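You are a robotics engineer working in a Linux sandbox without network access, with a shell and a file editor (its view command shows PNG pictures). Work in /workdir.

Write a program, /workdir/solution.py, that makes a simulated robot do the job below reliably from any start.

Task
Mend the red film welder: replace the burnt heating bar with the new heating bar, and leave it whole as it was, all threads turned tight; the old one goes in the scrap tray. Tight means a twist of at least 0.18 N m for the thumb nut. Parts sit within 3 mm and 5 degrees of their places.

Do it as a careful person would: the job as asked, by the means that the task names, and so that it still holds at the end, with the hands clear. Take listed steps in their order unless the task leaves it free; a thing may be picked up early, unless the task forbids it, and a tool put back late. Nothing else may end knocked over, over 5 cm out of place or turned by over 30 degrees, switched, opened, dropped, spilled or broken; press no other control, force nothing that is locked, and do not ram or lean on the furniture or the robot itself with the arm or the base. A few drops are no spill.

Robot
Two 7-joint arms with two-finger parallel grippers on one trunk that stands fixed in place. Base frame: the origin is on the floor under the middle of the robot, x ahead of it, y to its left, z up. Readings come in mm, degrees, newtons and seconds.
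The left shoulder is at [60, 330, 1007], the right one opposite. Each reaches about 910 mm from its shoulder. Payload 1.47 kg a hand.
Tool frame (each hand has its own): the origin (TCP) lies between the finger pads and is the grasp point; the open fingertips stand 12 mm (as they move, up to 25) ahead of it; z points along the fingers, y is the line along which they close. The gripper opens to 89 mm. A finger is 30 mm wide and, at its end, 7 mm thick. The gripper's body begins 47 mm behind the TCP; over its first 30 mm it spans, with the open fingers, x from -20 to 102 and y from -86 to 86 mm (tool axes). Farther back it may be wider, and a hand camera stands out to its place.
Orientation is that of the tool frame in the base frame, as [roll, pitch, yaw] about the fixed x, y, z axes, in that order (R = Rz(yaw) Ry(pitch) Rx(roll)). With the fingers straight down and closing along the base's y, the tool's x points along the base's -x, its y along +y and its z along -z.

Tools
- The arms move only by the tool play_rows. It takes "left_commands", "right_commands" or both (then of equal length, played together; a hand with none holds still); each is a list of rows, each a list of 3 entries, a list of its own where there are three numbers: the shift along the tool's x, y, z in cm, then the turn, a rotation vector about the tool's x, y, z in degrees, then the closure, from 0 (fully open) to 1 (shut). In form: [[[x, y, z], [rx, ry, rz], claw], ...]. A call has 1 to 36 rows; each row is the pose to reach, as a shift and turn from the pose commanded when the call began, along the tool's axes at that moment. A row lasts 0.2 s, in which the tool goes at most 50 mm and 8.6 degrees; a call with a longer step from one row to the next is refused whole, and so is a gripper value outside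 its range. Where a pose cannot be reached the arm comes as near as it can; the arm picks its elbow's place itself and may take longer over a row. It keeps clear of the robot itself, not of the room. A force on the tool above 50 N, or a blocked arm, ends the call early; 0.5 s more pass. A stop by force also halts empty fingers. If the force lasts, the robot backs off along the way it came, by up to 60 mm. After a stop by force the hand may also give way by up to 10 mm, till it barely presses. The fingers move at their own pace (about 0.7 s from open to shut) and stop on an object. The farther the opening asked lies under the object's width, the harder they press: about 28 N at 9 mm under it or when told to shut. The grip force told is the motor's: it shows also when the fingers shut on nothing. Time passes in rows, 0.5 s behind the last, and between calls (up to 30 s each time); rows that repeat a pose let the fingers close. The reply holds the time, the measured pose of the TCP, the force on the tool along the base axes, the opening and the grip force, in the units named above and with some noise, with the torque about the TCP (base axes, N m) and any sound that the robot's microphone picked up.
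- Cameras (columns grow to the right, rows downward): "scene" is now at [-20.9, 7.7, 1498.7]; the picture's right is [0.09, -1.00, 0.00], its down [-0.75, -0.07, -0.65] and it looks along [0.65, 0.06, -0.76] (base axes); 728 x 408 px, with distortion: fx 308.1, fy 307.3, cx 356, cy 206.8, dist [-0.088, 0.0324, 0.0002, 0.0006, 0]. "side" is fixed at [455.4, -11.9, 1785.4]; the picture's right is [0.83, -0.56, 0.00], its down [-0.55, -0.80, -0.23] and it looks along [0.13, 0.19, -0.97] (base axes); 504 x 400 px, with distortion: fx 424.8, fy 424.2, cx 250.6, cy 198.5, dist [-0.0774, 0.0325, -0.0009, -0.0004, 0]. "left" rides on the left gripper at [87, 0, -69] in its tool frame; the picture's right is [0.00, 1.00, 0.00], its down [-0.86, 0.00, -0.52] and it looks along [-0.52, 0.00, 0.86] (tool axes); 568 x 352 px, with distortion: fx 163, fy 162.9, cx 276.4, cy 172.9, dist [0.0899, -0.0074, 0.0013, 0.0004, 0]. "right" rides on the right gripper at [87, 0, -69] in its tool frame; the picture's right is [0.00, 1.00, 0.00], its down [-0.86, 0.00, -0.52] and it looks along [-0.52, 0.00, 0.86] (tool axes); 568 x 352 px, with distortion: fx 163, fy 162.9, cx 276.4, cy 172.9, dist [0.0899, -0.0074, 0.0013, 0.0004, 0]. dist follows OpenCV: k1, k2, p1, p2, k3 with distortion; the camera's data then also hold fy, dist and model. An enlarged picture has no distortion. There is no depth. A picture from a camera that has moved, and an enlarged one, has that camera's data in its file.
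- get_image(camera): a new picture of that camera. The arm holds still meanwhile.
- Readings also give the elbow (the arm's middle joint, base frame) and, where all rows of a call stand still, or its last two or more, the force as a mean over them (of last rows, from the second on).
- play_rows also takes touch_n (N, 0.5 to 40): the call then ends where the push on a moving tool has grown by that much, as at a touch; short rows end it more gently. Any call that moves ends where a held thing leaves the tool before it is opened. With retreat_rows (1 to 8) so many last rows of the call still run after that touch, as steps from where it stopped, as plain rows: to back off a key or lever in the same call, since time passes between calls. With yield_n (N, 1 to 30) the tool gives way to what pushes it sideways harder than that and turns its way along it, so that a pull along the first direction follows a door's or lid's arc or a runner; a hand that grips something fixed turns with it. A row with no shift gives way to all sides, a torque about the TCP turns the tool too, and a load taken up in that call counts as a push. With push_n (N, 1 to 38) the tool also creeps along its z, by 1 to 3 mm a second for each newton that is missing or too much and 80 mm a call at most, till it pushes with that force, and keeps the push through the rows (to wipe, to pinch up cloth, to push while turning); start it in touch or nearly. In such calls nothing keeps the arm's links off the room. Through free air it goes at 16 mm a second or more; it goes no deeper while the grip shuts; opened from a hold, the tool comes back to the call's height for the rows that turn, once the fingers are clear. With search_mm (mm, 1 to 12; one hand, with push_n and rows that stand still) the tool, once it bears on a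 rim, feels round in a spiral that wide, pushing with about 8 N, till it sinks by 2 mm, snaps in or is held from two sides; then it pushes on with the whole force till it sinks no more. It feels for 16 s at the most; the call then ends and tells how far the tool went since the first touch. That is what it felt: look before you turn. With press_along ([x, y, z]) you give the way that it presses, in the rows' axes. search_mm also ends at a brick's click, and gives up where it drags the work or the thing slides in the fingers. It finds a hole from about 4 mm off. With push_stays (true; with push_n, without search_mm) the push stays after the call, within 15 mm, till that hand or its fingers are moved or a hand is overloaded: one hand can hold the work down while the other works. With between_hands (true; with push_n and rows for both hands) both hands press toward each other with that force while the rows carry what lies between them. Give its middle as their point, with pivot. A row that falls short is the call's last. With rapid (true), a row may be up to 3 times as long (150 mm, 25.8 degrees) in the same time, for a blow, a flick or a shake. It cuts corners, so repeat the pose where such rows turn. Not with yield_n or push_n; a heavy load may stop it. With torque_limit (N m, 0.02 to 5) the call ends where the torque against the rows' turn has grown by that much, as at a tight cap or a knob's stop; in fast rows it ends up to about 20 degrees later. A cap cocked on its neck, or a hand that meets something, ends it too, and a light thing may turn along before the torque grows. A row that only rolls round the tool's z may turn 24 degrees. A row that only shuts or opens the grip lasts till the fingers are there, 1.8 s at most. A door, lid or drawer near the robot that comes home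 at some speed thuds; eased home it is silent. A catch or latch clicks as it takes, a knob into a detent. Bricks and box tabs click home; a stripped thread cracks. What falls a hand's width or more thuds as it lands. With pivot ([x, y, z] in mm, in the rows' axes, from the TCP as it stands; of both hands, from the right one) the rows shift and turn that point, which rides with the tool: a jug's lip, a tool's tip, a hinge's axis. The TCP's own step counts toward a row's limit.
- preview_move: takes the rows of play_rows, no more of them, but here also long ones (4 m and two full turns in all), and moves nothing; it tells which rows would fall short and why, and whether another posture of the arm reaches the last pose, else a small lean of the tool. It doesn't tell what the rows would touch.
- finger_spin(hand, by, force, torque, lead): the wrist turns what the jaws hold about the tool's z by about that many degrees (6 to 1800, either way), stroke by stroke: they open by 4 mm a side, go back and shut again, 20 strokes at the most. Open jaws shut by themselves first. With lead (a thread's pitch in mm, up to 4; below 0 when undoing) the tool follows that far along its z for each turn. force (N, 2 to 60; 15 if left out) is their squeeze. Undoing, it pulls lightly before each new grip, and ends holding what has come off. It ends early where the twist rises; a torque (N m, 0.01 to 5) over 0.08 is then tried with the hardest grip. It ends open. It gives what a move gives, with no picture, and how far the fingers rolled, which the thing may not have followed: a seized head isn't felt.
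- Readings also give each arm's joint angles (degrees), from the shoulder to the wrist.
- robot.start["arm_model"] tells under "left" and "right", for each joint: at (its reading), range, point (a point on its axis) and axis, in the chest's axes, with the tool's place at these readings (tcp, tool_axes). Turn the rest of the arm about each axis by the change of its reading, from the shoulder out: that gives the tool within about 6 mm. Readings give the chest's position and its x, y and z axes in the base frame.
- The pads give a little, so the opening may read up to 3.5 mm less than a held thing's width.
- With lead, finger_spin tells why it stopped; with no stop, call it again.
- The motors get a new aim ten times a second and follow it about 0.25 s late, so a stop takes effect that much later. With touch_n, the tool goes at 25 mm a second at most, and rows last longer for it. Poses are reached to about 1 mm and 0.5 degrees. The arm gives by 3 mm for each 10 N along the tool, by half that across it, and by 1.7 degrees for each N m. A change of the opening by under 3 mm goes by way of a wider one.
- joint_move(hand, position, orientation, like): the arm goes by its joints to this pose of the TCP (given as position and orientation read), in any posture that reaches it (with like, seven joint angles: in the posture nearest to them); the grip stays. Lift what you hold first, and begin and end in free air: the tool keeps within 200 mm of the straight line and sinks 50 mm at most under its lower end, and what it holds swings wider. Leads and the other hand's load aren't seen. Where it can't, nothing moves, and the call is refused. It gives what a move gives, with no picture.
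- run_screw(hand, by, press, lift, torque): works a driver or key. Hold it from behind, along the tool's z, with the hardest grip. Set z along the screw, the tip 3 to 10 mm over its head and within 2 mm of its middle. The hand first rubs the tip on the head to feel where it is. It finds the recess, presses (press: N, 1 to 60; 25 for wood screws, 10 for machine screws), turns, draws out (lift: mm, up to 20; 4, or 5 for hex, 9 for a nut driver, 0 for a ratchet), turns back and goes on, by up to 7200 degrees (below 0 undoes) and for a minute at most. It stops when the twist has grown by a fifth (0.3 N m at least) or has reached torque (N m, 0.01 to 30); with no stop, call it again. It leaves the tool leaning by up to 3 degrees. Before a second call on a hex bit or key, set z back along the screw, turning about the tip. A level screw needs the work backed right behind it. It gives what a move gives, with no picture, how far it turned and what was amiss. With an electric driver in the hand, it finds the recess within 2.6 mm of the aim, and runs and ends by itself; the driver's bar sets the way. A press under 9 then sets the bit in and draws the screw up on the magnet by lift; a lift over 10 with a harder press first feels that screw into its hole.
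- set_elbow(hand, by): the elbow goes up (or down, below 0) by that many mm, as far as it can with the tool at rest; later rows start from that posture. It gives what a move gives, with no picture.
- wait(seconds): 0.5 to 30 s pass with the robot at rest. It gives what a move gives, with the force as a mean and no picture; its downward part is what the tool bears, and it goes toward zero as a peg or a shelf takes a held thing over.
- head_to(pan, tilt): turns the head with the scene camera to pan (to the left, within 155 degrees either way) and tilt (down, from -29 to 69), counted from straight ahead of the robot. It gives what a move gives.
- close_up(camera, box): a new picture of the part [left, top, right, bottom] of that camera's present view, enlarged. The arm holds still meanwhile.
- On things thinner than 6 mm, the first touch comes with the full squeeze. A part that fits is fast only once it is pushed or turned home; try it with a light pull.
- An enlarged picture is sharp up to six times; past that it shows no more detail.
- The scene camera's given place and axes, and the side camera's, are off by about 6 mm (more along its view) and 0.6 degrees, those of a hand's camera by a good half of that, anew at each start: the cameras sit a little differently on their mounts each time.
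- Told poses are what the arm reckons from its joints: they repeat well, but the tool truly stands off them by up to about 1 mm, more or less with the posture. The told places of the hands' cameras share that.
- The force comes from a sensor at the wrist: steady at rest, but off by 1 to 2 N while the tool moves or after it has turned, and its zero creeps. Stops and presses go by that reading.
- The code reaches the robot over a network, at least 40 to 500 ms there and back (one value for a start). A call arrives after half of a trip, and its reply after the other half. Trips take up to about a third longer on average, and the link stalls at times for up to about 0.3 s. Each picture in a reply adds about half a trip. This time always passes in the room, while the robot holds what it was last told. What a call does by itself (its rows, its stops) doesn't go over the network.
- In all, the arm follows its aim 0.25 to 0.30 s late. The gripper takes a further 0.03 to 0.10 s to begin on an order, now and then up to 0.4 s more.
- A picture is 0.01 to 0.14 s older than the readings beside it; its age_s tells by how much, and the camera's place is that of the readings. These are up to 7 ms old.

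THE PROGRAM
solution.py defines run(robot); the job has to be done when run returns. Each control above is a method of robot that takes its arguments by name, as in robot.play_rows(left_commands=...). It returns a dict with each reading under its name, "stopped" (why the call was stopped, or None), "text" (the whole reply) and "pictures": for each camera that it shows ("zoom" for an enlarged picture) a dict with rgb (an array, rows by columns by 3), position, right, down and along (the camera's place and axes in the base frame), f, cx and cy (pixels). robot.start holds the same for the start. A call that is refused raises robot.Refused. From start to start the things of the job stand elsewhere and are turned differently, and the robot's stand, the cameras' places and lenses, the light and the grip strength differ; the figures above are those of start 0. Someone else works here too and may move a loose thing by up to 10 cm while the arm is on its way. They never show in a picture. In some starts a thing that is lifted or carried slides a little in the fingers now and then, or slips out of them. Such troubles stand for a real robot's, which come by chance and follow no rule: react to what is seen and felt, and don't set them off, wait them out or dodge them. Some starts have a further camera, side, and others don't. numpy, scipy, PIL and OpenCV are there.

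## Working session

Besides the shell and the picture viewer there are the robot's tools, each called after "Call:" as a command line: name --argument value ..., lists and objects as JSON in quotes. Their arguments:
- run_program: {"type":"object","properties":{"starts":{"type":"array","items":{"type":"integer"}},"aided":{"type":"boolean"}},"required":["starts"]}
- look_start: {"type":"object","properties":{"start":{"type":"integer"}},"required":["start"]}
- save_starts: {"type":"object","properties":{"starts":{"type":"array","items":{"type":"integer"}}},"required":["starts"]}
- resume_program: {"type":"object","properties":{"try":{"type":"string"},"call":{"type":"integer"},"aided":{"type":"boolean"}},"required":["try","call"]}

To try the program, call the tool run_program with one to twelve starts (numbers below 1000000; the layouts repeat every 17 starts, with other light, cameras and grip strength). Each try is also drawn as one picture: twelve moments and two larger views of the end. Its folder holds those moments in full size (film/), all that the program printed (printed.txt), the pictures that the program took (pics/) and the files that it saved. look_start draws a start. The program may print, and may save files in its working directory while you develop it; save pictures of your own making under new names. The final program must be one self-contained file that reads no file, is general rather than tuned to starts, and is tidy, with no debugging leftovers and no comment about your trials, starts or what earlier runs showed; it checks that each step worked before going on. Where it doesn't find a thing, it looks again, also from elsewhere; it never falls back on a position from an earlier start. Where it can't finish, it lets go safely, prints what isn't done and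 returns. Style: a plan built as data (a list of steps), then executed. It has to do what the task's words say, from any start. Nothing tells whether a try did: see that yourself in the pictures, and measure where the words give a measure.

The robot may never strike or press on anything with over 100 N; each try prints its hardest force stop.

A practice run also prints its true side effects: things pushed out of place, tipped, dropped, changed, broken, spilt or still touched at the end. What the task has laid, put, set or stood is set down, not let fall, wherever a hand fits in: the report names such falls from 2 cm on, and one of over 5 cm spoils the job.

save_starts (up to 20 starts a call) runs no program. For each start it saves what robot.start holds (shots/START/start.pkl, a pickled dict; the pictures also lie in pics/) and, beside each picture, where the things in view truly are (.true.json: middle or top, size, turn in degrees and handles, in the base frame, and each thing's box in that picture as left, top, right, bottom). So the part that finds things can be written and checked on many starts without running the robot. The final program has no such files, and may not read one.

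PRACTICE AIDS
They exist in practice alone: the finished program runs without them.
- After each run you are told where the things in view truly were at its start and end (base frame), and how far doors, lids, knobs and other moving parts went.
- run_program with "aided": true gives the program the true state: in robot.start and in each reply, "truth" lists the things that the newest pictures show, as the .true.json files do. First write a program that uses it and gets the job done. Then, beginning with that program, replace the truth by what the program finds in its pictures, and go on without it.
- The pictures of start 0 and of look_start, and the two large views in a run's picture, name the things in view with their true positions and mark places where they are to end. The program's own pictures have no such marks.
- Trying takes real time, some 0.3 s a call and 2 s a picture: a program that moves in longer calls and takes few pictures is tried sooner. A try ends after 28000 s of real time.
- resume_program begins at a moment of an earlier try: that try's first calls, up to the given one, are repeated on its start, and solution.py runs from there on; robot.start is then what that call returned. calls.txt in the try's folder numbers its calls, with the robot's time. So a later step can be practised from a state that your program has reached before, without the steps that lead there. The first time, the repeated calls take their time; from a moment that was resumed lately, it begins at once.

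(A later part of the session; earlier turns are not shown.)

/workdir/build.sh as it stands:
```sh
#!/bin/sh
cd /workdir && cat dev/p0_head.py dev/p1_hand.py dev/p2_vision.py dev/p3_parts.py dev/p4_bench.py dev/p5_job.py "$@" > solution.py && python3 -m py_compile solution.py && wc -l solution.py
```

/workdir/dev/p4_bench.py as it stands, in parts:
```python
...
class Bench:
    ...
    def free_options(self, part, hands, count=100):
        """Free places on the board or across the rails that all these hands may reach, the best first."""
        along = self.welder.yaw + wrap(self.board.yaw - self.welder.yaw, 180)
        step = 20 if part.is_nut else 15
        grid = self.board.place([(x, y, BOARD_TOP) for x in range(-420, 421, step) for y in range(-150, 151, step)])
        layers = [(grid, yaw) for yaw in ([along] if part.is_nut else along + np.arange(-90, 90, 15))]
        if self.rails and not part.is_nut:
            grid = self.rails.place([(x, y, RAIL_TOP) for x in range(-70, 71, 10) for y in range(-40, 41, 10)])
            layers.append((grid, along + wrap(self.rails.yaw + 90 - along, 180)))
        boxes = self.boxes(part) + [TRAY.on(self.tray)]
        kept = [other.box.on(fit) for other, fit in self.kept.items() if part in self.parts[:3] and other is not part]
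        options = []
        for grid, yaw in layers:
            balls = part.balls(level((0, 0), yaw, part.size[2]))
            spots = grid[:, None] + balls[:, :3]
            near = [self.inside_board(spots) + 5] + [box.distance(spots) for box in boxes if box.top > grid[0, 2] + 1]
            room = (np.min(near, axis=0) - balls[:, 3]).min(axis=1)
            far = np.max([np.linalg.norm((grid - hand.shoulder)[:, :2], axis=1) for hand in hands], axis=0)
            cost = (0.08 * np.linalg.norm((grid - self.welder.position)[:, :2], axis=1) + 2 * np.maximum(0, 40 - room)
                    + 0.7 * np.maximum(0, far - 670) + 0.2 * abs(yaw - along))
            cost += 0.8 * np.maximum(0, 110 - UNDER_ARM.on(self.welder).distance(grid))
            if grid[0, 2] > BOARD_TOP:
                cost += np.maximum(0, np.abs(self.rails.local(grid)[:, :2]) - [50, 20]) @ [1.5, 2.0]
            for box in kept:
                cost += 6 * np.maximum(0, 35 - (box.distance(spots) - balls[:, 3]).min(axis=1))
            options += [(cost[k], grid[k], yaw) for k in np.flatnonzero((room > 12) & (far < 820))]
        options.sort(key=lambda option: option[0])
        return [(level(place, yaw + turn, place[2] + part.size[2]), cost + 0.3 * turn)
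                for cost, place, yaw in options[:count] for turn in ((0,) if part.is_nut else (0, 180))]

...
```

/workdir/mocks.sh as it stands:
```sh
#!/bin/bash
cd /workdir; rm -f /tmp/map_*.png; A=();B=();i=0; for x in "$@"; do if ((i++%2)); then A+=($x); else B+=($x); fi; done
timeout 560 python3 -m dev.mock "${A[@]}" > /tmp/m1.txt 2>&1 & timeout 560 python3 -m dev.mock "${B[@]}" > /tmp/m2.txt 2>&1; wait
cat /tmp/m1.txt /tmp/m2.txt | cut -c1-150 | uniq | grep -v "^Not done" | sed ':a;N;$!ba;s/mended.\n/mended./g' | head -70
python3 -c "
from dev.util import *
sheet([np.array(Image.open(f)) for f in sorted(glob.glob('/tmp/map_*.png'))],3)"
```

```bash
cd /workdir && cat dev/p1_hand.py && cat dev/p9_debug.py | head -120
```

```text
# ---------------------------------------------------------------- the arms

FULL_GAP = 89.0
TIP = 25.0
FINGER_HALF_WIDTH = 15.0
NO_LOAD = np.zeros((0, 4))
ROWS_PER_CALL = 36
WRIST_TURN = 140.0
FAR = 60.0


def closure(gap):
    return float(np.clip(1 - gap / FULL_GAP, 0, 1))


class Hand:
    """One arm: its readings, its reach, its bulk and its moves."""

    def __init__(self, robot, name):
        self.robot, self.name = robot, name
        self.side = 1 if name == 'left' else -1
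        self._measure_links(robot.start)
        turned = self.side * robot.start[name + '_joint angles'][6]
        self.pose = np.array([0, 0, 0, turned + self.azimuth(robot.start[name + '_position']), 0, 0])
        self.mounts, self.offset = [], np.zeros(3)
        self.read(robot.start)
        self.aim = self.pose.copy()
        self.opening = self.gap
        self.rest = np.array([300.0, 480.0 * self.side, 1060.0, -90.0 * self.side, 0.0, 0.0])
        self.held, self.hold, self.rest_joints = None, None, None
        self.lens = robot.get_image(camera=name)['pictures'][name]
        self.learn_mount(View(self.lens))
        self.camera_fix, self.calibrated = np.zeros(6), False

    def _measure_links(self, start):
        model = start['arm_model'][self.name]
        points, tool_z = np.array(model['point']), np.array(model['tool_axes'][2])
        self.shoulder = np.array(start['chest position']) + points[1] @ np.array(start['chest axes'])
        self.upper_arm = np.linalg.norm(points[3] - points[1])
        self.forearm = np.linalg.norm(points[5] - points[3])
        wrist = points[5] - np.array(model['tcp'])
        self.wrist_back = -wrist @ tool_z
        self.wrist_aside = np.linalg.norm(wrist + self.wrist_back * tool_z)

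    def azimuth(self, places):
        out = np.asarray(places)[..., :2] - self.shoulder[:2]
        return np.degrees(np.arctan2(out[..., 1], out[..., 0]))

    def read(self, reply):
        name = self.name
        axes = Rotation.from_euler('xyz', reply[name + '_orientation'], degrees=True).as_matrix()
        self.told = Fit(np.array(reply[name + '_position']), axes)
        self.pose = pose_from(self.told.position + self.offset, axes, self.pose[3])
        self.gap, self.reply = reply[name + '_finger_gap'], reply

    @property
    def frame(self):
        return frame_of(self.pose)

    @property
    def twist(self):
        """The torque on the tool about the upright, counterclockwise."""
        return self.reply[self.name + '_ft_torque'][2]

    @property
    def load(self):
        return self.held.balls(self.hold) if self.held else NO_LOAD

    def poses_for(self, holds, fits):
        """The poses that bring a thing, which lies at a hold in the tool's frame, to a fit; for many of either."""
        axes = np.array([fit.axes for fit in fits]) @ np.array([hold.axes.T for hold in holds])
        positions = np.array([fit.position for fit in fits]) - (axes @ np.array([hold.position for hold in holds])[..., None])[..., 0]
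        return pose_from(positions, axes, self.azimuth(positions))

    # The hand's camera.

    def learn_mount(self, view):
        """The told places of tool and camera differ by the camera's place on the hand and by a small steady offset."""
        self.mounts.append((self.told.axes, view.told_position - self.told.position, self.told.axes.T @ view.told_axes))
        tools, aparts, turns = zip(*self.mounts)
        rows = np.vstack([np.hstack([tool, np.eye(3)]) for tool in tools] + [0.2 * np.eye(6)[3:]])
        best = np.linalg.lstsq(rows, np.append(aparts, np.zeros(3)), rcond=None)[0]
        self.aim[:3] += best[3:] - self.offset
        self.eye, self.offset = Fit(best[:3], Rotation.from_matrix(turns).mean().as_matrix()), best[3:]

    def view_from(self, frame):
        """The geometry of a picture taken with the tool in this frame."""
        eye = self.eye.on(frame)
        return View({**self.lens, 'position': eye.position, **dict(zip(('right', 'down', 'along'), eye.axes.T))})

    def mask(self, view, frame, gap, load=True):
        for piece in hand_hulls(gap):
            view.hide(frame.place(piece))
        if load and self.held:
            view.hide(self.held.box.on(self.hold.on(frame)).corners(1.08))
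        return view

    def look(self, points=None, at_load=False):
        """A picture; with points, a close-up of them. The arm creeps after a move, so its pose is taken anew."""
        if points is None:
            picture = self.robot.get_image(camera=self.name)['pictures'][self.name]
        else:
            box = self.view_from(self.frame).box_round(points)
            picture = self.robot.close_up(camera=self.name, box=box)['pictures']['zoom']
        view = View(picture, self.camera_fix)
        self.learn_mount(view)
        frame = ORIGIN.within(self.eye).on(Fit(view.told_position, view.told_axes))
        self.pose = pose_from(frame.position, frame.axes, self.pose[3])
        return self.mask(view, frame, self.gap, not at_load)

    def sees(self, poses, points, gap):
        """At which of the poses the camera has all the points in view, past the fingers and their load."""
        view = self.mask(self.view_from(ORIGIN), ORIGIN, gap)
        view.free = cv2.erode(view.free, np.ones((9, 9)))
        pixels = view.project(np.einsum('nmi,nij->nmj', points - poses[:, None, :3], axes_of(poses)))
        inside = np.all(np.abs(pixels - view.middle) < view.middle * [0.75, 0.85], axis=-1)
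        return np.all(inside & view.shows(pixels), axis=1)

    # What the arm can reach and what room it takes.

    def wrists(self, poses):
        along = axes_of(poses)[:, :, 2]
        flange = poses[:, :3] - self.wrist_back * along
        inward = self.shoulder - flange
        inward -= along * np.sum(inward * along, axis=1, keepdims=True)
        return flange + self.wrist_aside * inward / np.linalg.norm(inward, axis=1, keepdims=True)

    def spare_reach(self, poses):
        """How many mm are left to the stretched arm; below 0 where a pose is out of range."""
        poses = np.atleast_2d(poses)
        spare = self.upper_arm + self.forearm - np.linalg.norm(self.wrists(poses) - self.shoulder, axis=1)
        out = np.linalg.norm(poses[:, :2] - self.shoulder[:2], axis=1)
        cramped = (np.abs(poses[:, 3] - self.azimuth(poses)) > WRIST_TURN) | (out < 240) | (poses[:, 0] < 200)
        return np.where(cramped, -100.0, spare)

    @staticmethod
    def finger_balls(gap):
        y = gap / 2
        return np.array([(x, s * (y + out), z, radius) for s in (-1, 1) for x, out, z, radius in (
            (-10, 4, TIP - 5, 5), (0, 4, TIP - 5, 5), (10, 4, TIP - 5, 5), (-8, 8, 4, 9), (8, 8, 4, 9),
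            (0, 14, -18, 17), (0, 28, -45, 18))])

    BODY_BALLS = np.array([(0, -32, -72, 30), (0, 32, -72, 30), (0, 0, -72, 28), (0, -22, -110, 42),
                           (0, 22, -110, 42), (0, 0, -160, 48), (0, 0, -205, 52), (0, 0, -250, 56),
                           (87, 0, -72, 24), (65, 0, -112, 18)], float)
    # From the wrist toward the elbow, from there outward, and the radius.
    ARM_BALLS = np.array([(0, 0, 56), (0, 52, 56), (70, 45, 54), (140, 25, 56), (210, 0, 64)], float)

    @staticmethod
    def corners(poses, gap):
        """The points (pose, point, xyz) of fingertips, body and camera that may be the first to meet a floor."""
        tips = [(x, gap / 2 + 7, TIP) for x in (-FINGER_HALF_WIDTH, FINGER_HALF_WIDTH)]
        local = [(x, side * y, z) for side in (-1, 1) for x, y, z in tips + [(-30, 70, -45), (112, 25, -55)]]
        return poses[:, None, :3] + np.einsum('nij,mj->nmi', axes_of(poses), local)

    def balls(self, poses, gap, load):
        """Centres (pose, ball, xyz) and radii of balls that stand for hand, load, wrist and forearm."""
        local, axes = np.vstack([self.finger_balls(gap), self.BODY_BALLS, load]), axes_of(poses)
        centres = poses[:, None, :3] + np.einsum('nij,mj->nmi', axes, local[:, :3])
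        wrists = self.wrists(poses)
        inward = self.shoulder - wrists
        span = np.linalg.norm(inward, axis=1, keepdims=True)
        cosine = np.clip((self.forearm ** 2 + span ** 2 - self.upper_arm ** 2) / (2 * self.forearm * span), -1, 1)
        to_elbow = cosine * inward / span + 0.7 * np.sqrt(1 - cosine ** 2) * UP
        outward = self.side * np.cross(axes[:, :, 2], to_elbow)
        outward /= np.linalg.norm(outward, axis=1, keepdims=True) + 1e-6
        arm = wrists[:, None] + self.ARM_BALLS[:, :2] @ np.stack([to_elbow, outward], axis=1)
        return np.concatenate([centres, arm], axis=1), np.append(local[:, 3], self.ARM_BALLS[:, 2])

    def clearance(self, poses, boxes, gap=None, load=None):
        poses = np.atleast_2d(poses)
        centres, radii = self.balls(poses, self.gap if gap is None else gap, self.load if load is None else load)
        room = np.full(len(poses), FAR)
        for box in boxes:
            low = (centres[..., 2] - radii).min(axis=0, initial=np.inf) < box.top + FAR
            if low.any():
                room = np.minimum(room, (box.distance(centres[:, low]) - radii[low]).min(axis=1))
        return room

    # Moves.

    def rows(self, poses, gaps):
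        start = axes_of(self.aim)
        turns = Rotation.from_matrix(start.T @ axes_of(poses)).as_rotvec(degrees=True)
        shifts = (np.array(poses)[:, :3] - self.aim[:3]) @ start / 10
        return [[shift.tolist(), turn.tolist(), closure(gap)] for shift, turn, gap in zip(shifts, turns, gaps)]

    def took(self, reply, poses, gaps):
        """Take in the reply to some rows, and keep track of the pose that is now commanded."""
        path = np.array([self.aim] + list(poses))
        turned = self.side * reply[self.name + '_joint angles'][6] + self.azimuth(reply[self.name + '_position'])
        self.pose[3] = np.clip(turned, path[:, 3].min(), path[:, 3].max()) if reply['stopped'] else path[-1, 3]
        self.read(reply)
        self.opening = gaps[-1]
        error = np.abs(self.pose - path[-1])
        self.aim = self.pose.copy() if reply['stopped'] or error.max() > 4 else path[-1].copy()
        return reply['stopped']

    def play(self, poses, gaps=None, **options):
        """Run through the poses, one a row. Returns why the move was stopped, if it was."""
        gaps = [self.opening] * len(poses) if gaps is None else gaps
        for first in range(0, len(poses), ROWS_PER_CALL):
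            part = poses[first:first + ROWS_PER_CALL], gaps[first:first + ROWS_PER_CALL]
            reply = self.robot.play_rows(**{self.name + '_commands': self.rows(*part)}, **options)
            if self.took(reply, *part):
                return reply['stopped']
        return None

    def move(self, *waypoints, gap=None, step=45.0, turn=8.3, rest=0, **options):
        poses, last = [], self.aim
        for waypoint in waypoints:
            poses += between(last, waypoint, step, turn)
            last = waypoint
        poses += [last] * rest
        return self.play(poses, [self.opening if gap is None else gap] * len(poses), **options)

    def set_gap(self, gap, rest=1):
        return self.move(self.aim, gap=gap, rest=rest)

    def glide(self, *waypoints, **options):
        """A move through free air. Where it ends tells more closely which pose is commanded."""
        stopped = self.move(*waypoints, rest=1, **options)
        self.aim = (self.aim + self.pose) / 2
        return stopped

    def settle(self, target, within=0.5):
        """In free air: aim anew until place and heading are those of the target."""
        for _ in range(3):
            if max(flat_distance(self.pose, target), abs(self.pose[3] - target[3])) > within:
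                self.glide(target)

    def unwind(self):
        """At the rest pose: bring the joints back to the posture that they first had there."""
        joints = self.reply[self.name + '_joint angles']
        self.rest_joints = self.rest_joints or joints
        if np.abs(np.subtract(joints, self.rest_joints))[[1, 4, 5]].max() > 35:
            reply = self.robot.joint_move(hand=self.name, position=self.rest[:3].tolist(),
                                          orientation=[180.0, 0.0, self.rest[3]], like=self.rest_joints)
            self.took(reply, [self.rest], [self.opening])
            self.aim = self.pose.copy()

    def press(self, poses, **options):
        """Run through the poses while pressing down lightly."""
        self.play(poses, push_n=4.0, press_along=(-UP @ axes_of(self.aim)).tolist(), **options)
        self.aim = self.pose.copy()

    def route(self, goal, boxes, height, gap):
        """Waypoints to the goal: straight, or else at the travel height and round whatever stands up that high."""
        def free(start, end):
            poses = np.array([start] + between(start, end, 12, 6))
            spare, clear = self.spare_reach(poses), self.clearance(poses, boxes, gap)
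            return spare.min() >= min(4, spare[0] - 1, spare[-1] - 1) and clear.min() >= min(22, clear[0] - 2, clear[-1] - 2)

        if free(self.aim, goal):
            return [goal]
        first, last = (at_height(pose, max(pose[2], height)) for pose in (self.aim, goal))
        way, rest = [first], [last] if free(first, last) else self.detour(first, last, boxes, gap)
        while rest:
            farthest = next((k for k in range(len(rest) - 1, 0, -1) if free(way[-1], rest[k])), 0)
            way, rest = way + [rest[farthest]], rest[farthest + 1:]
        way = [self.aim] + way + [goal]
        return [end for start, end in zip(way, way[1:]) if np.abs(end - start).max() > 0.01]

    def detour(self, first, last, boxes, gap):
        """The cheapest chain of poses through a lattice that is laid beside the straight line."""
        line, count = np.array([first] + between(first, last, 20, 10)), 22
        aside = np.moveaxis(np.mgrid[-count:count + 1, -count:count + 1], 0, -1) * 22.0
        lattice = line[:, None, None] + np.pad(aside, ((0, 0), (0, 0), (0, 4)))
        poses, cells = lattice.reshape(-1, 6), np.arange(lattice[..., 0].size).reshape(lattice.shape[:3])
        start, end = cells[0, count, count], cells[-1, count, count]
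        spare, room = self.spare_reach(poses), np.zeros(len(poses))
        usable = spare >= min(4, spare[start], spare[end])
        room[usable] = self.clearance(poses[usable], [box for box in boxes if box.top > first[2] - 150], gap)
        usable &= room >= min(12, room[start], room[end])
        padded = np.pad(cells, 1, mode='edge')
        nearby = np.lib.stride_tricks.sliding_window_view(padded, (3, 3, 3)).reshape(-1, 27)
        froms, tos = np.nonzero(usable[:, None] & usable[nearby])
        froms, tos = np.unique(np.column_stack([froms, nearby[froms, tos]]), axis=0).T
        costs = (np.linalg.norm(poses[tos] - poses[froms], axis=1) + 1) * (1 + np.maximum(0, 45 - room[tos]) / 6)
        graph = sparse.csr_matrix((costs, (froms, tos)), shape=(len(poses), len(poses)))
        came_from, chain = csgraph.dijkstra(graph, indices=start, return_predecessors=True)[1], [end]
        while came_from[chain[0]] != start:
            if came_from[chain[0]] < 0:
                raise Trouble(f'the {self.name} hand has no free way')
            chain.insert(0, came_from[chain[0]])
        return list(poses[chain])


# ================================================================ development aids
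import pickle, time, traceback, sys
LOG, TEXT, CLOCK = [], [], [0.0]
np.set_printoptions(precision=2, suppress=True, linewidth=200)
def say(*a):
    TEXT.append('%7.1f ' % CLOCK[0] + ' '.join(str(x) for x in a))
def brief(x):
    if isinstance(x, Fit): return 'Fit(%s y%.1f t%.1f s%.2f/%.2f)' % (x.position, x.yaw, x.tilt, x.support, x.seen)
    if isinstance(x, Carry): return 'Carry(%.0f %s hold %s to %s %s)' % (x.cost, brief(x.hand), brief(x.hold), brief(x.target), 'RELAY' * x.relay)
    if isinstance(x, Nudge): return 'Nudge(%s %s by %s moves %s)' % (x.hand.name, x.pose.round(), x.shift.round(), [p.name for p in x.outcome])
    if isinstance(x, Handover): return 'Handover(%.0f %s %s)' % (x.cost, brief(x.giver), x.pose)
    if isinstance(x, Strokes): return '[%s, %d, %.0f, %.0f]' % (x.hand.name, x.lean, x.low, x.high)
    if isinstance(x, list) and x and isinstance(x[0], tuple) and len(x) > 5: return 'options'
    if isinstance(x, (Part, Hand)): return x.name
    if isinstance(x, (tuple, list)): return '[' + ', '.join(brief(y) for y in x[:5]) + ']'
    if isinstance(x, (float, np.floating)): return '%.2f' % x
    if isinstance(x, np.ndarray) and x.size > 8: return '...'
    if isinstance(x, (View, Mark, Outline, Box)) or callable(x): return '.'
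    return str(x)
def packed(v):
    p = {k: x for k, x in v.picture.items() if k != 'rgb'}
    return dict(p=p, png=cv2.imencode('.png', v.rgb)[1], free=cv2.imencode('.png', v.free)[1], position=v.position, axes=v.axes, hand=getattr(v, 'dbg', None))
def plain(x):
    if isinstance(x, Fit): return ('fit', x.position, x.axes, x.support, x.seen)
    if isinstance(x, View): return packed(x)
    if isinstance(x, Mark): return [k for k, v in globals().items() if v is x][0]
    if isinstance(x, (Part, Hand)): return x.name
    if isinstance(x, (list, tuple)): return [plain(y) for y in x]
    return None if callable(x) or isinstance(x, (Job, Bench, Strokes)) else x
DEPTH = [0]
def traced(f, name, keep=False, enter=False):
    def g(*a, **k):
        args = [x for x in a if not isinstance(x, (Job, Bench))]
        if enter: say('  ' * DEPTH[0] + '>', name, brief(args))
        DEPTH[0] += 1; t0 = time.process_time()
        try:
            r = f(*a, **k)
        except Trouble as e:
            say('  ' * (DEPTH[0] - 1) + '!', name, e); raise
        finally:
            DEPTH[0] -= 1
        dt = time.process_time() - t0
        if keep: LOG.append((name, CLOCK[0], plain(args), plain(r)))
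        if not enter or r is not None: say('  ' * DEPTH[0] + ('#%d' % (len(LOG) - 1) if keep else '<'), name, '' if enter else brief(args), '->', brief(r), 'cpu %.1f' % dt if dt > 1 else '')
        return r
    return g
_look = Hand.look
def look(self, *a, **k):
    v = _look(self, *a, **k); v.dbg = (self.name, self.pose.copy(), self.gap, self.camera_fix.copy(), plain(self.held), plain(self.hold)); return v
Hand.look = look
_mark_find = Mark.find
Stud.find = traced(Stud.find, 'find', True)
_traced_find = traced(_mark_find, 'find', True)
Mark.find = lambda self, *a: (_mark_find if isinstance(self, Stud) else _traced_find)(self, *a)
for n in ('find_welder', 'find_tray', 'find_board', 'find_rails', 'search_part'):
    globals()[n] = traced(globals()[n], n, True)
_solve = solve_camera
def solve_camera(s, g):
    r = _solve(s, g); say('      camera', r[0], brief(r[1]), r[2]); return r
_sightings = fit_sightings
def fit_sightings(*a):
    r = _sightings(*a); say('      sightings', brief(r)); return r
for n in ('plan_strokes', 'plan_fetch', 'plan_nudge', 'plan_handover'):
    setattr(Bench, n, traced(getattr(Bench, n), n))
for n, f in list(vars(Job).items()):
    if callable(f) and not isinstance(f, staticmethod) and n not in ('__init__', 'check_move', 'park', 'hands_for', 'attempt', 'persist', 'whereabouts', 'guesses', 'was_empty', 'scene_picture', 'seat_pose', 'shift', 'travel', 'go', 'holder', 'other', 'turning_pose', 'hole_rims', 'sight', 'leave_out_known', 'scene_close_up', 'go_to_see', 'feel', 'regrip', 'stroke', 'on_flats', 'look_from_above'):
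        setattr(Job, n, traced(f, n, enter=True))
def true_of(job, part, near):
    key = 'thumb nut' if part.is_nut else part.name
    ts = [t for t in job.robot.last if t['name'] == key and 'centre' in t]
    return min(ts, key=lambda t: np.linalg.norm(np.array(t['centre']) - near)) if ts else None
def middle(part, fit): return fit.place([0, 0, -part.size[2] / 2])
_held = Job.measure_held
def measure_held(self, hand):
    before = hand.hold; _held(self, hand); d = hand.hold.within(before); part = hand.held; now = hand.hold.on(hand.frame)
    t = true_of(self, part, middle(part, now))
    err = (middle(part, now) - t['centre']) @ now.axes if t else None
    say('HELD', part.name.split()[0], 'unseen' if hand.hold is before else '', 'change', d.position.round(1), 't%.1f' % d.tilt, 'err', t and err.round(1), 'tilt %.1f/%s' % (now.tilt, t and t['tilt']))
Job.measure_held = measure_held
_fallen = find_fallen
def find_fallen(views, part, near, solids, floors):
    t0 = time.process_time(); r = _fallen(views, part, near, solids, floors); job = JOB[0]
    S = dict(part=part.name, near=plain(near), floors=floors, solids=[(b.centre, b.axes, b.half) for b in solids], truth=true_of(job, part, near.position))
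    LOG.append(('search_pose', CLOCK[0], [plain(views), S], plain(r)))
    say('        #%d search_pose' % (len(LOG) - 1), brief(r) if r else 'none s0.00/', 'cpu %.1f' % (time.process_time() - t0)); return r
_refind = Job.refind
def refind(self, part):
    try: _refind(self, part)
    finally:
        t = true_of(self, part, part.fit.position); t = t or self.robot.ever.get(part.name)
        say('FOUND', part.name, part.lies, middle(part, part.fit).round(1), 'y%.0f t%.0f' % (part.fit.yaw, part.fit.tilt), 'INV' * bool(part.inverted), 'askew' * bool(part.askew), 'true', t and (t['centre'], t['yaw'], t['tilt']))
Job.refind = refind
JOB, DROP, DROPS = [None], dict(p=0.0, rows=(8, 19), most=2), {}
_lift, _play = Job.lift, Hand.play
def lift(self, hand, part, hold):
    key = (part.name, len(STATES)); rnd = DROP.setdefault('rnd', np.random.default_rng(int(self.robot.start['pictures']['scene']['rgb'].sum()) if 'scene' in self.robot.start.get('pictures', {}) else 1))
    hand.drop_in = None
    if rnd.random() < DROP['p'] and DROPS.get(key, 0) < DROP['most']: hand.drop_in = int(rnd.integers(*DROP['rows'])); hand.drop_key = key
    return _lift(self, hand, part, hold)
def play(self, poses, gaps=None, **options):
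    k = getattr(self, 'drop_in', None)
    if self.held and k is not None and set(options) <= {'rapid'}:
        if k < len(poses) and poses[k][2] > 790:
            self.drop_in = None; DROPS[self.drop_key] = DROPS.get(self.drop_key, 0) + 1
            poses = (list(poses) + [poses[-1]] * 3)[:k + 3]; say('DROP', self.held.name, poses[k])
            _play(self, poses, [0.0] * k + [self.held.size[1] + 10] * 3); _play(self, [self.aim] * 2, [0.0] * 2)
            return 'left the tool (forced)'
        self.drop_in = k - len(poses) if k >= len(poses) else None
    return _play(self, poses, gaps, **options)
Job.lift, Hand.play = lift, play
class Spy:
    def __init__(self, robot): self.r = robot; self.start = robot.start; self.Refused = robot.Refused; self.n = 0; self.truth = {}; self.last = []; self.ever = {}
    def __getattr__(self, name):
        def call(**k):
            r = getattr(self.r, name)(**k); self.n += 1
            CLOCK[0] = r.get('t', CLOCK[0])
            if name == 'play_rows':
                h = 'left' if 'left_commands' in k else 'right'; o = r[h + '_orientation']
```

```bash
cd /workdir && cat dev/p0_head.py && cat dev/mock.py | head -150 && cat tt.sh
```

```text
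"""Mend the film welder: take off nuts and cover, swap the heating bar, put everything back.

Units are mm, degrees and newtons, in the robot's base frame. A tool pose is the array
[x, y, z, heading, lean, roll]: at lean = roll = 0 the fingers point straight down and the hand's
camera stands out toward the heading. Lean turns the tool about the line along which it closes.
"""
import contextlib
import itertools
import math
from dataclasses import dataclass, replace

import cv2
import numpy as np
from scipy import ndimage, optimize, sparse
from scipy.sparse import csgraph
from scipy.spatial.transform import Rotation

UP = np.array([0.0, 0.0, 1.0])
FLAT = np.array([1.0, 1.0, 0.0])


class Trouble(Exception):
    """A step did not work out."""


class NoView(Trouble):
    """A hand cannot bring its camera to where it would see a thing."""


# ---------------------------------------------------------------- geometry

def unit(angle):
    return np.array([math.cos(math.radians(angle)), math.sin(math.radians(angle)), 0.0])


def bearing(vector):
    return math.degrees(math.atan2(vector[1], vector[0]))


def wrap(angle, period=360.0):
    return (angle + period / 2) % period - period / 2


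def flat_distance(a, b):
    return math.hypot(a[0] - b[0], a[1] - b[1])


def yaw_matrix(angle):
    return np.column_stack([unit(angle), unit(angle + 90), UP])


def axes_of(poses):
    """The tool's axes (as columns) at one pose or at many."""
    angles = np.asarray(poses)[..., 3:6]
    return Rotation.from_euler('ZYX', angles * [1, -1, 1] + [0, 0, 180], degrees=True).as_matrix()


def pose_from(position, axes, near_heading):
    """The pose for a position and axes, or the poses for many."""
    heading, lean, roll = Rotation.from_matrix(axes).as_euler('ZYX', degrees=True).T
    angles = np.stack([near_heading + wrap(heading - near_heading), -lean, wrap(roll - 180)], axis=-1)
    return np.concatenate([position, angles], axis=-1)


def pose_with(point_in_tool, place, heading, lean=0.0, roll=0.0):
    """The pose of this orientation that brings a point of the tool to a place."""
    pose = np.array([0.0, 0.0, 0.0, heading, lean, roll])
    pose[:3] = place - axes_of(pose) @ point_in_tool
    return pose


def raised(pose, by):
    return pose + np.array([0, 0, by, 0, 0, 0])


def at_height(pose, z):
    return raised(pose, z - pose[2])


def backed(poses, by):
    """Drawn back along the tool."""
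    return np.concatenate([poses[..., :3] - by * axes_of(poses)[..., 2], poses[..., 3:]], axis=-1)


def upright_behind(poses):
    """With the fingers down, some way behind: from there the arm turns to a level pose with its elbow up."""
    return backed(poses, 120.0) * [1, 1, 1, 1, 0, 0]


def between(start, end, step, turn):
    """Poses on the line from start (left out) to end, at most step mm and turn degrees apart."""
    change, lean = end - start, math.radians(max(abs(start[4]), abs(end[4])))
    angle = math.sqrt(change[3:] @ change[3:] + 2 * abs(change[3] * change[5]) * math.sin(lean))
    count = max(1, math.ceil(max(np.linalg.norm(change[:3]) / step, angle / turn) - 1e-6))
    return [start + change * k / count for k in range(1, count + 1)]


@dataclass
class Fit:
    """Where a thing is, and how well the picture agreed (support) on how much of it (seen)."""
    position: np.ndarray
    axes: np.ndarray
    support: float = 0.0
    seen: float = 0.0

    @property
    def yaw(self):
        return bearing(self.axes[:, 0])

    @property
    def tilt(self):
        return math.degrees(math.acos(np.clip(self.axes[2, 2], -1, 1)))

    def place(self, points):
        return self.position + np.asarray(points, float) @ self.axes.T

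    def local(self, points):
        return (points - self.position) @ self.axes

    def moved(self, by):
        """Shifted along (mm) and turned about (degrees) its own axes."""
        return Fit(self.place(by[:3]), self.axes @ Rotation.from_rotvec(by[3:], degrees=True).as_matrix())

    def on(self, frame):
        return Fit(frame.place(self.position), frame.axes @ self.axes)

    def within(self, frame):
        return Fit(frame.local(self.position), frame.axes.T @ self.axes)


ORIGIN = Fit(np.zeros(3), np.eye(3))


def level(place, yaw, z=0.0):
    return Fit(np.array([place[0], place[1], z], float), yaw_matrix(yaw))


def frame_of(pose):
    return Fit(pose[:3], axes_of(pose))


@dataclass
class Box:
    centre: np.ndarray
    axes: np.ndarray
    half: np.ndarray

    def on(self, frame):
        """This box, which is given in a frame, in the base frame."""
        return Box(frame.place(self.centre), frame.axes @ self.axes, self.half)

    @property
    def top(self):
        return self.centre[2] + np.abs(self.axes[2]) @ self.half

    def corners(self, scale=1.0):
        return self.centre + (np.array(list(itertools.product((-scale, scale), repeat=3))) * self.half) @ self.axes.T

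    def distance(self, points):
        outside = np.abs((points - self.centre) @ self.axes) - self.half
        return np.linalg.norm(np.maximum(outside, 0), axis=-1) + np.minimum(outside.max(axis=-1), 0)


def block(length, width, bottom, top, x=0.0, y=0.0):
    return Box(np.array([x, y, (bottom + top) / 2]), np.eye(3), np.array([length, width, top - bottom]) / 2)
"""Logic test without physics or pictures. usage: mock.py layout[:seed] ..."""
from dev.lib import *
load('p0_head','p1_hand','p2_vision','p3_parts','p4_bench','p5_job')
BOARDS={2:([690,135],-92),3:([690,90],-89),4:([770,-75],-89),11:([697,140],-89),16:([695,30],-90)}
TRAYS={2:([590,400],-92),9:([706,-370],-133),11:([625,190],-89)}
SET=[]
class World:
    def __init__(s,n,seed):
        T=truth_of(n);L=lambda k:level(T[k]['centre'],T[k]['yaw'])
        s.board=L('welder repair board') if 'welder repair board' in T else level(*BOARDS[n])
        s.tray=L('scrap tray') if 'scrap tray' in T else level(*TRAYS[n])
        s.welder=L('bar cover');nb=L('new heating bar')
        if seed:
            r=np.random.default_rng(seed);G=level(s.board.position+r.uniform(-1,1,3)*[30,90,0],s.board.yaw+r.uniform(-8,8));B=s.board
            s.tray,s.welder,nb,s.board=[f.within(B).on(G) for f in (s.tray,s.welder,nb,B)]
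        s.rails=level(nb.position-73*unit(nb.yaw+90),nb.yaw+90)
        b=Bench();s.parts={p.name:Fit(s.welder.place(p.seat),s.welder.axes) for p in b.parts};s.size={p.name:p.size for p in b.parts}
        s.parts[b.new_bar.name]=level(nb.position,nb.yaw,758);s.thread={b.inner_nut.name:0.0,b.outer_nut.name:0.0}
        SET.append((b.new_bar.name,s.parts[b.new_bar.name]));s.start=pickle.load(open(f'shots/{n}/start.pkl','rb'));s.t=0;s.Refused=Exception
        s.pose={h:np.array([*s.start[h+'_position'],-180*d,0,0.]) for h,d in (('left',1),('right',-1))};s.gap={'left':88.8,'right':88.8};s.held={}
        s.eye={h:Fit(np.array(s.start['pictures'][h]['position']),View(s.start['pictures'][h]).axes).within(frame_of(s.pose[h])) for h in s.pose}
    def reply(s,stopped=None):
        r={'stopped':stopped,'t':round(s.t,1),'text':'','head pan, tilt':[0,45]}
        for h,d in (('left',1),('right',-1)):
            p=s.pose[h];r.update({h+'_position':p[:3].round(2).tolist(),h+'_orientation':Rotation.from_matrix(axes_of(p)).as_euler('xyz',degrees=True).round(2).tolist(),h+'_contact_force':[0,0,0],h+'_ft_torque':[0,0,0.35*(h in s.held and s.thread.get(s.held[h][0],1)<0)],h+'_finger_gap':s.gap[h],h+'_grip_force':0,
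              h+'_joint angles':[0.]*6+[d*(p[3]-bearing(p[:3]-[60,330*d,0]))]})
        return r
    def pic(s,c):
        p=dict(s.start['pictures'][c]);s.t+=0.4
        if c in s.pose: e=s.eye[c].on(frame_of(s.pose[c]));p.update(position=e.position,right=e.axes[:,0],down=e.axes[:,1],along=e.axes[:,2])
        return p
    def get_image(s,camera): return {**s.reply(),'pictures':{camera:s.pic(camera)}}
    def close_up(s,camera,box): return {'pictures':{'zoom':s.pic(camera)}}
    def wait(s,seconds): return s.reply()
    def floor(s,name,f):
        w=s.welder.local(f.position)
        if abs(w[1])<5 and abs(w[0])<110: return 806 if 'nut' in name else 792 if 'cover' in name else 784
        if TRAY.on(s.tray).distance(f.position*FLAT+UP*750)<0: return 744
        if RAILS[0].on(s.rails).distance(s.rails.place([0,-55,745])*0+f.position*FLAT+UP*745)<100 and abs(s.rails.local(f.position)[1])<45 and 'nut' not in name: return 750
        return 740
    def play_rows(s,left_commands=None,right_commands=None,rapid=False,touch_n=None,torque_limit=None,**k):
        h='left' if left_commands else 'right';rows=left_commands or right_commands;F=frame_of(s.pose[h]);s.t+=0.9;assert len(rows)<=36
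        for shift,turn,c in rows:
            f=F.moved(np.r_[np.array(shift)*10,turn]);old=s.pose[h];new=pose_from(f.position,f.axes,old[3]);s.t+=0.2
            d=f.within(frame_of(old));rv=Rotation.from_matrix(d.axes).as_rotvec(degrees=True)
            assert np.linalg.norm(d.position)<=(150 if rapid else 50) and np.linalg.norm(rv)<=(25.8 if rapid else 24 if np.linalg.norm(rv[:2])<0.1 else 8.6),(d.position,rv)
            if h in s.held:
                name,hold=s.held[h];g=hold.on(f)
                if name in s.thread:
                    a=s.thread[name]+new[3]-old[3]
                    if a<-1 and torque_limit: s.thread[name]=-1;return s.reply('the torque grew')
                    s.thread[name]=a
                    if a>2150 and new[3]>old[3]: del s.thread[name];s.pose[h]=new;continue
                    s.parts[name]=level(s.parts[name].position,g.yaw,814+np.clip(a,0,2160)/360);new[2]=min(new[2],old[2]+0.1);s.pose[h]=new
                    s.held[h]=name,s.parts[name].within(frame_of(new))
                else:
                    if touch_n and g.position[2]-s.size[name][2]<s.floor(name,g)-0.3 and new[2]<old[2]:
                        if s.floor(name,g)==806: s.thread[name]=2140.
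                        return s.reply('changed by as much as was asked')
                    s.parts[name]=g
            s.pose[h]=new;want=89*(1-c)
            if abs(want-s.gap[h])>1 and not(h in s.held and want<s.gap[h]): s.t+=0.4
            if h in s.held and want>s.gap[h]: n=s.held.pop(h)[0];SET.append((n,s.parts[n]))
            if h not in s.held:
                s.gap[h]=want
                near=[(np.linalg.norm(p.place([np.clip(p.local(f.place([0,0,20]))[0],-60,60)*('nut' not in n),0,-4])-f.place([0,0,20])),n) for n,p in s.parts.items()]
                if want<5 and min(near)[0]<12: n=min(near)[1];s.held[h]=n,s.parts[n].within(f);s.gap[h]=s.size[n][1]-1
        return s.reply()
def good(f): return Fit(f.position.copy(),f.axes,0.9,1.0)
def find_welder(*a): return good(W.welder)
def find_tray(*a): return good(W.tray)
def find_board(*a): return good(W.board)
def find_rails(*a): return good(W.rails)
def search_part(v,part,*a): return [good(W.parts[part.name])]
def fit_outline(v,o,f,*a): return good(f)
def search_poses(views,wire,pos,axes,*a):
    p=Bench().parts;c=[W.parts[q.name] for q in p if len(q.wire.points)==len(wire.points) and abs(q.wire.radius-wire.radius)<1]
    return [good(min(c,key=lambda f:np.linalg.norm(f.position-pos.mean(axis=0))))]
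def polish(views,wire,fit): return good(fit)
def find_fallen(views,part,near,*a):
    f=W.parts[part.name];return good(f) if flat_distance(f.position,near.position)<45 else None
def mfind(self,view,guess,within):
    c=[Fit(W.welder.place([x,0,811]),np.eye(3)) for x in (-95,95)] if isinstance(self,Stud) else [h.on(W.parts[p.name]) for p in Bench().parts if p.mark is self for h in p.holes]
    f=min(c,key=lambda f:np.linalg.norm(f.position-guess.position));return good(f) if np.linalg.norm(f.position-guess.position)<within+3 else guess
Mark.find=mfind;Stud.find=mfind
load('p9_debug')
def packed(v): return None
for a in sys.argv[1:]:
    n,_,seed=a.partition(':');W=World(int(n),int(seed or 0));TEXT.clear();LOG.clear();t0=time.time();print('=====',a,end=' ')
    try: _run(Spy(W))
    except Exception: print(traceback.format_exc()[-1200:])
    open(f'/tmp/mock{n}.txt','w').write('\n'.join(TEXT))
    S=[l.split('-> [')[1].split(',')[:4] for l in TEXT if '< plan_strokes' in l]
    print('   t=%.0f cpu %.0f'%(W.t,time.time()-t0),'relays',sum('RELAY' in l for l in TEXT),'cal',sum('> calibrate' in l for l in TEXT),[(x[0][0],int(x[1]),round(float(x[3][:-1].split(']')[0])-float(x[2]))) for x in S[-2:]])
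    im=np.full((330,560,3),255,np.uint8);P=lambda p:np.round(np.stack([280-p[...,1]*0.4,390-p[...,0]*0.4],-1)).astype(np.int32)
    def dr(box,col): cv2.polylines(im,[cv2.convexHull(P(box.corners()))],True,col,1)
    dr(BOARD.on(W.board),(150,100,0));dr(TRAY.on(W.tray),(200,200,0))
    for b in (WELDER_BASE,WELDER_ARM): dr(b.on(W.welder),(255,0,0))
    for b in RAILS: dr(b.on(W.rails),(100,50,0))
    for y in (330,-330): cv2.circle(im,tuple(map(int,P(np.array([60,y])))),int(715*0.4),(0,160,0),1)
    for name,f in SET: dr(block(*W.size[name][:2],-1,0).on(f),(0,0,255) if 'cover' in name or 'nut' in name else (0,0,0) if 'burnt' in name else (255,0,255))
    SET.clear();cv2.putText(im,a,(5,20),0,0.6,(0,0,0));cv2.imwrite(f'/tmp/map_{a}.png',im[...,::-1])
#!/bin/sh
# tt.sh RUN PATTERN [lines] [skip]: compact trace from a pattern on, without plain moves
awk -v s="$2" 'index($0,s){on=1} on' runs/$1/trace.txt | grep -v "${T:-truth}\|< look_from\|< fetch\|> look_from\| find \[\|search_part\|> measure_in_space\|< measure_in_space\|measure_lying\|sightings\| camera \[\|< measure_anew" | sed 's/  */ /g; s/ t0.0 s0.00\/0.00//g; s/ s0.00\/0.00//g; s/Fit//g; s/\[ /[/g; s/ \]/]/g; s/stopped in row/row/; s/ T \[.*\] *$//; s/thumb nut at the hinge/inner/g; s/outer thumb nut/outer/g; s/ heating bar//g; s/\[left, right\], .*\] ->/->/; s/, .press_along.*}/}/' | grep -v " c[0-9]* [lr] n[0-9]* \[" | cut -c1-150 | tail -n +${4:-1} | head -${3:-60}
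```

```bash
cd /workdir && ./py <<'E'
from dev.ed import *
sub(B,"""                    + 0.7 * np.maximum(0, far - 670) + 0.2 * abs(yaw - along))""","""                    + 20 * np.maximum(0, 12 - room) + 0.7 * np.maximum(0, far - 670) + 0.2 * abs(yaw - along))""")
sub(B,"np.flatnonzero((room > 12) & (far < 820))","np.flatnonzero((room > 5) & (far < 820))")
E
export OMP_NUM_THREADS=1; ./mocks.sh 4 14 9 4:1 4:2 4:3
```

```text
===== 14 The welder is mended.   t=734 cpu 44 relays 0 cal 2 [('l', 0, 215), ('r', 0, 270)]
===== 4:1 put the burnt heating bar in the scrap tray: the burnt heating bar is out of reach
put the burnt heating bar in the scrap tray: the burnt heating bar is out of reach
   t=537 cpu 47 relays 0 cal 1 [('r', 8, 160), ('r', 26, 100)]
===== 4:3 The welder is mended.   t=743 cpu 46 relays 1 cal 2 [('r', 0, 190), ('r', 0, 270)]
===== 4 The welder is mended.   t=769 cpu 47 relays 2 cal 2 [('r', 0, 185), ('r', 0, 270)]
===== 9 The welder is mended.   t=714 cpu 43 relays 0 cal 1 [('r', 0, 145), ('r', 0, 270)]
===== 4:2 The welder is mended.   t=741 cpu 54 relays 1 cal 2 [('r', 0, 180), ('r', 0, 270)]
```

```bash
cd /workdir && ./build.sh dev/p9_debug.py && sed -n 120,178p dev/p9_debug.py | cut -c1-220
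```

```text
2627 solution.py
                h = 'left' if 'left_commands' in k else 'right'; o = r[h + '_orientation']
                extra = r['text'].split('head pan')[1].split('\n', 1)[1:] if 'head pan' in r['text'] else ''
                extra = ' '.join(x for x in (extra[0].split('\n') if extra else []) if x.strip() and 'truth' not in x and not x.startswith('stopped'))[:200]
                say('  ' * DEPTH[0] + 'c%d %s n%d' % (self.n, h[0], len(k[h + '_commands'])), {a: b for a, b in k.items() if 'commands' not in a and a != 'rapid'} or '', r[h + '_position'], o, 'g%.1f/%.0f' % (r[h + '_fin
                    'F', r.get(h + '_mean force', r[h + '_contact_force']), 'T', r[h + '_ft_torque'], 'STOP ' + r['stopped'][:70] if r['stopped'] else '', extra, 'J', np.round(r[h + '_joint angles']).astype(int).tolist()
            if name == 'joint_move': say('  JOINT_MOVE', k['hand'], r[k['hand'] + '_position'], r[k['hand'] + '_orientation'], r['stopped'], r[k['hand'] + '_joint angles'])
            if r.get('pictures') and 'truth' in r: self.last = r['truth']; self.ever.update({t['name']: t for t in r['truth'] if 'centre' in t})
            for t in r.get('truth', []):
                if 'centre' in t and any(w in t['name'] for w in ('nut', 'bar', 'red film', 'tray')):
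                    key = t['name'] + (str(round(t['centre'][1] / 90)) if 'nut' in t['name'] else ''); now = (t['centre'], t.get('yaw'), t.get('tilt'), t.get('now'))
                    if self.truth.get(key) != now: self.truth[key] = now; say('          truth', t['name'], *now[:3])
            return r
        return call
_route = Hand.route
def route(self, goal, *a):
    try: return _route(self, goal, *a)
    except Trouble:
        P = np.array([self.aim, goal, at_height(self.aim, max(866, self.aim[2])), at_height(goal, max(866, goal[2]))]); say('route', P.tolist(), self.spare_reach(P), self.clearance(P, a[0])); raise
Hand.route = route
STATES, RESUME, HOOK = {}, None, None
def enc(x):
    if isinstance(x, Strokes): return None
    if isinstance(x, Fit): return ('F', x.position.copy(), x.axes.copy())
    if isinstance(x, (Part, Hand)): return ('N', x.name)
    if isinstance(x, dict): return ('D', [(enc(k), enc(v)) for k, v in x.items() if not isinstance(k, str) or k not in ('robot', 'rgb', 'pictures', 'truth', 'mark', 'bench', 'hands')])
    if isinstance(x, list): return [enc(y) for y in x]
    return x.copy() if isinstance(x, np.ndarray) else x
def dec(x, names):
    if isinstance(x, list): return [dec(y, names) for y in x]
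    if isinstance(x, tuple) and x and isinstance(x[0], str) and len(x[0]) == 1:
        return Fit(x[1], x[2]) if x[0] == 'F' else names[x[1]] if x[0] == 'N' else {dec(k, names): dec(v, names) for k, v in x[1]}
    return x
_init, _plan = Job.__init__, make_plan
def init(self, robot):
    if not RESUME: return _init(self, robot)
    self.robot, self.bench, self.hands = robot, Bench(), [Hand.__new__(Hand) for _ in range(2)]
    names = {p.name: p for p in self.bench.parts}; names.update(left=self.hands[0], right=self.hands[1])
    for o, s in zip([self, self.bench] + self.hands + self.bench.parts, RESUME['objects']): vars(o).update(dec(s, names))
    for h in self.hands: vars(h).setdefault('rest_joints', [6, -44, -25, 134, -17, 87, -102]); h.robot = robot; h.lens['rgb'] = np.zeros((352, 568, 3), np.uint8)
    robot.n = RESUME['call']
Job.__init__ = init
def make_plan(job):
    JOB[0] = job
    def saving(i, step):
        def g(*a):
            STATES.setdefault(i, dict(step=i, call=job.robot.n, objects=[enc(vars(o)) for o in [job, job.bench] + job.hands + job.bench.parts]))
            say('STEP', i, 'call', job.robot.n)
            return step(*a)
        return g
    if HOOK: return [('hook', HOOK, (job,))]
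    return [(n, saving(i, s), a) for i, (n, s, a) in enumerate(_plan(job))][RESUME['step'] if RESUME else 0:RESUME.get('stop') if RESUME else None]
_run = run
def run(robot):
    try:
        _run(Spy(robot))
    except Exception:
        print(traceback.format_exc()[-400:]); say(traceback.format_exc())
    print('t=%.0f' % CLOCK[0])
    open('trace.txt', 'w').write('\n'.join(TEXT)); pickle.dump(LOG, open('log.pkl', 'wb')); pickle.dump(STATES, open('states.pkl', 'wb'))
```

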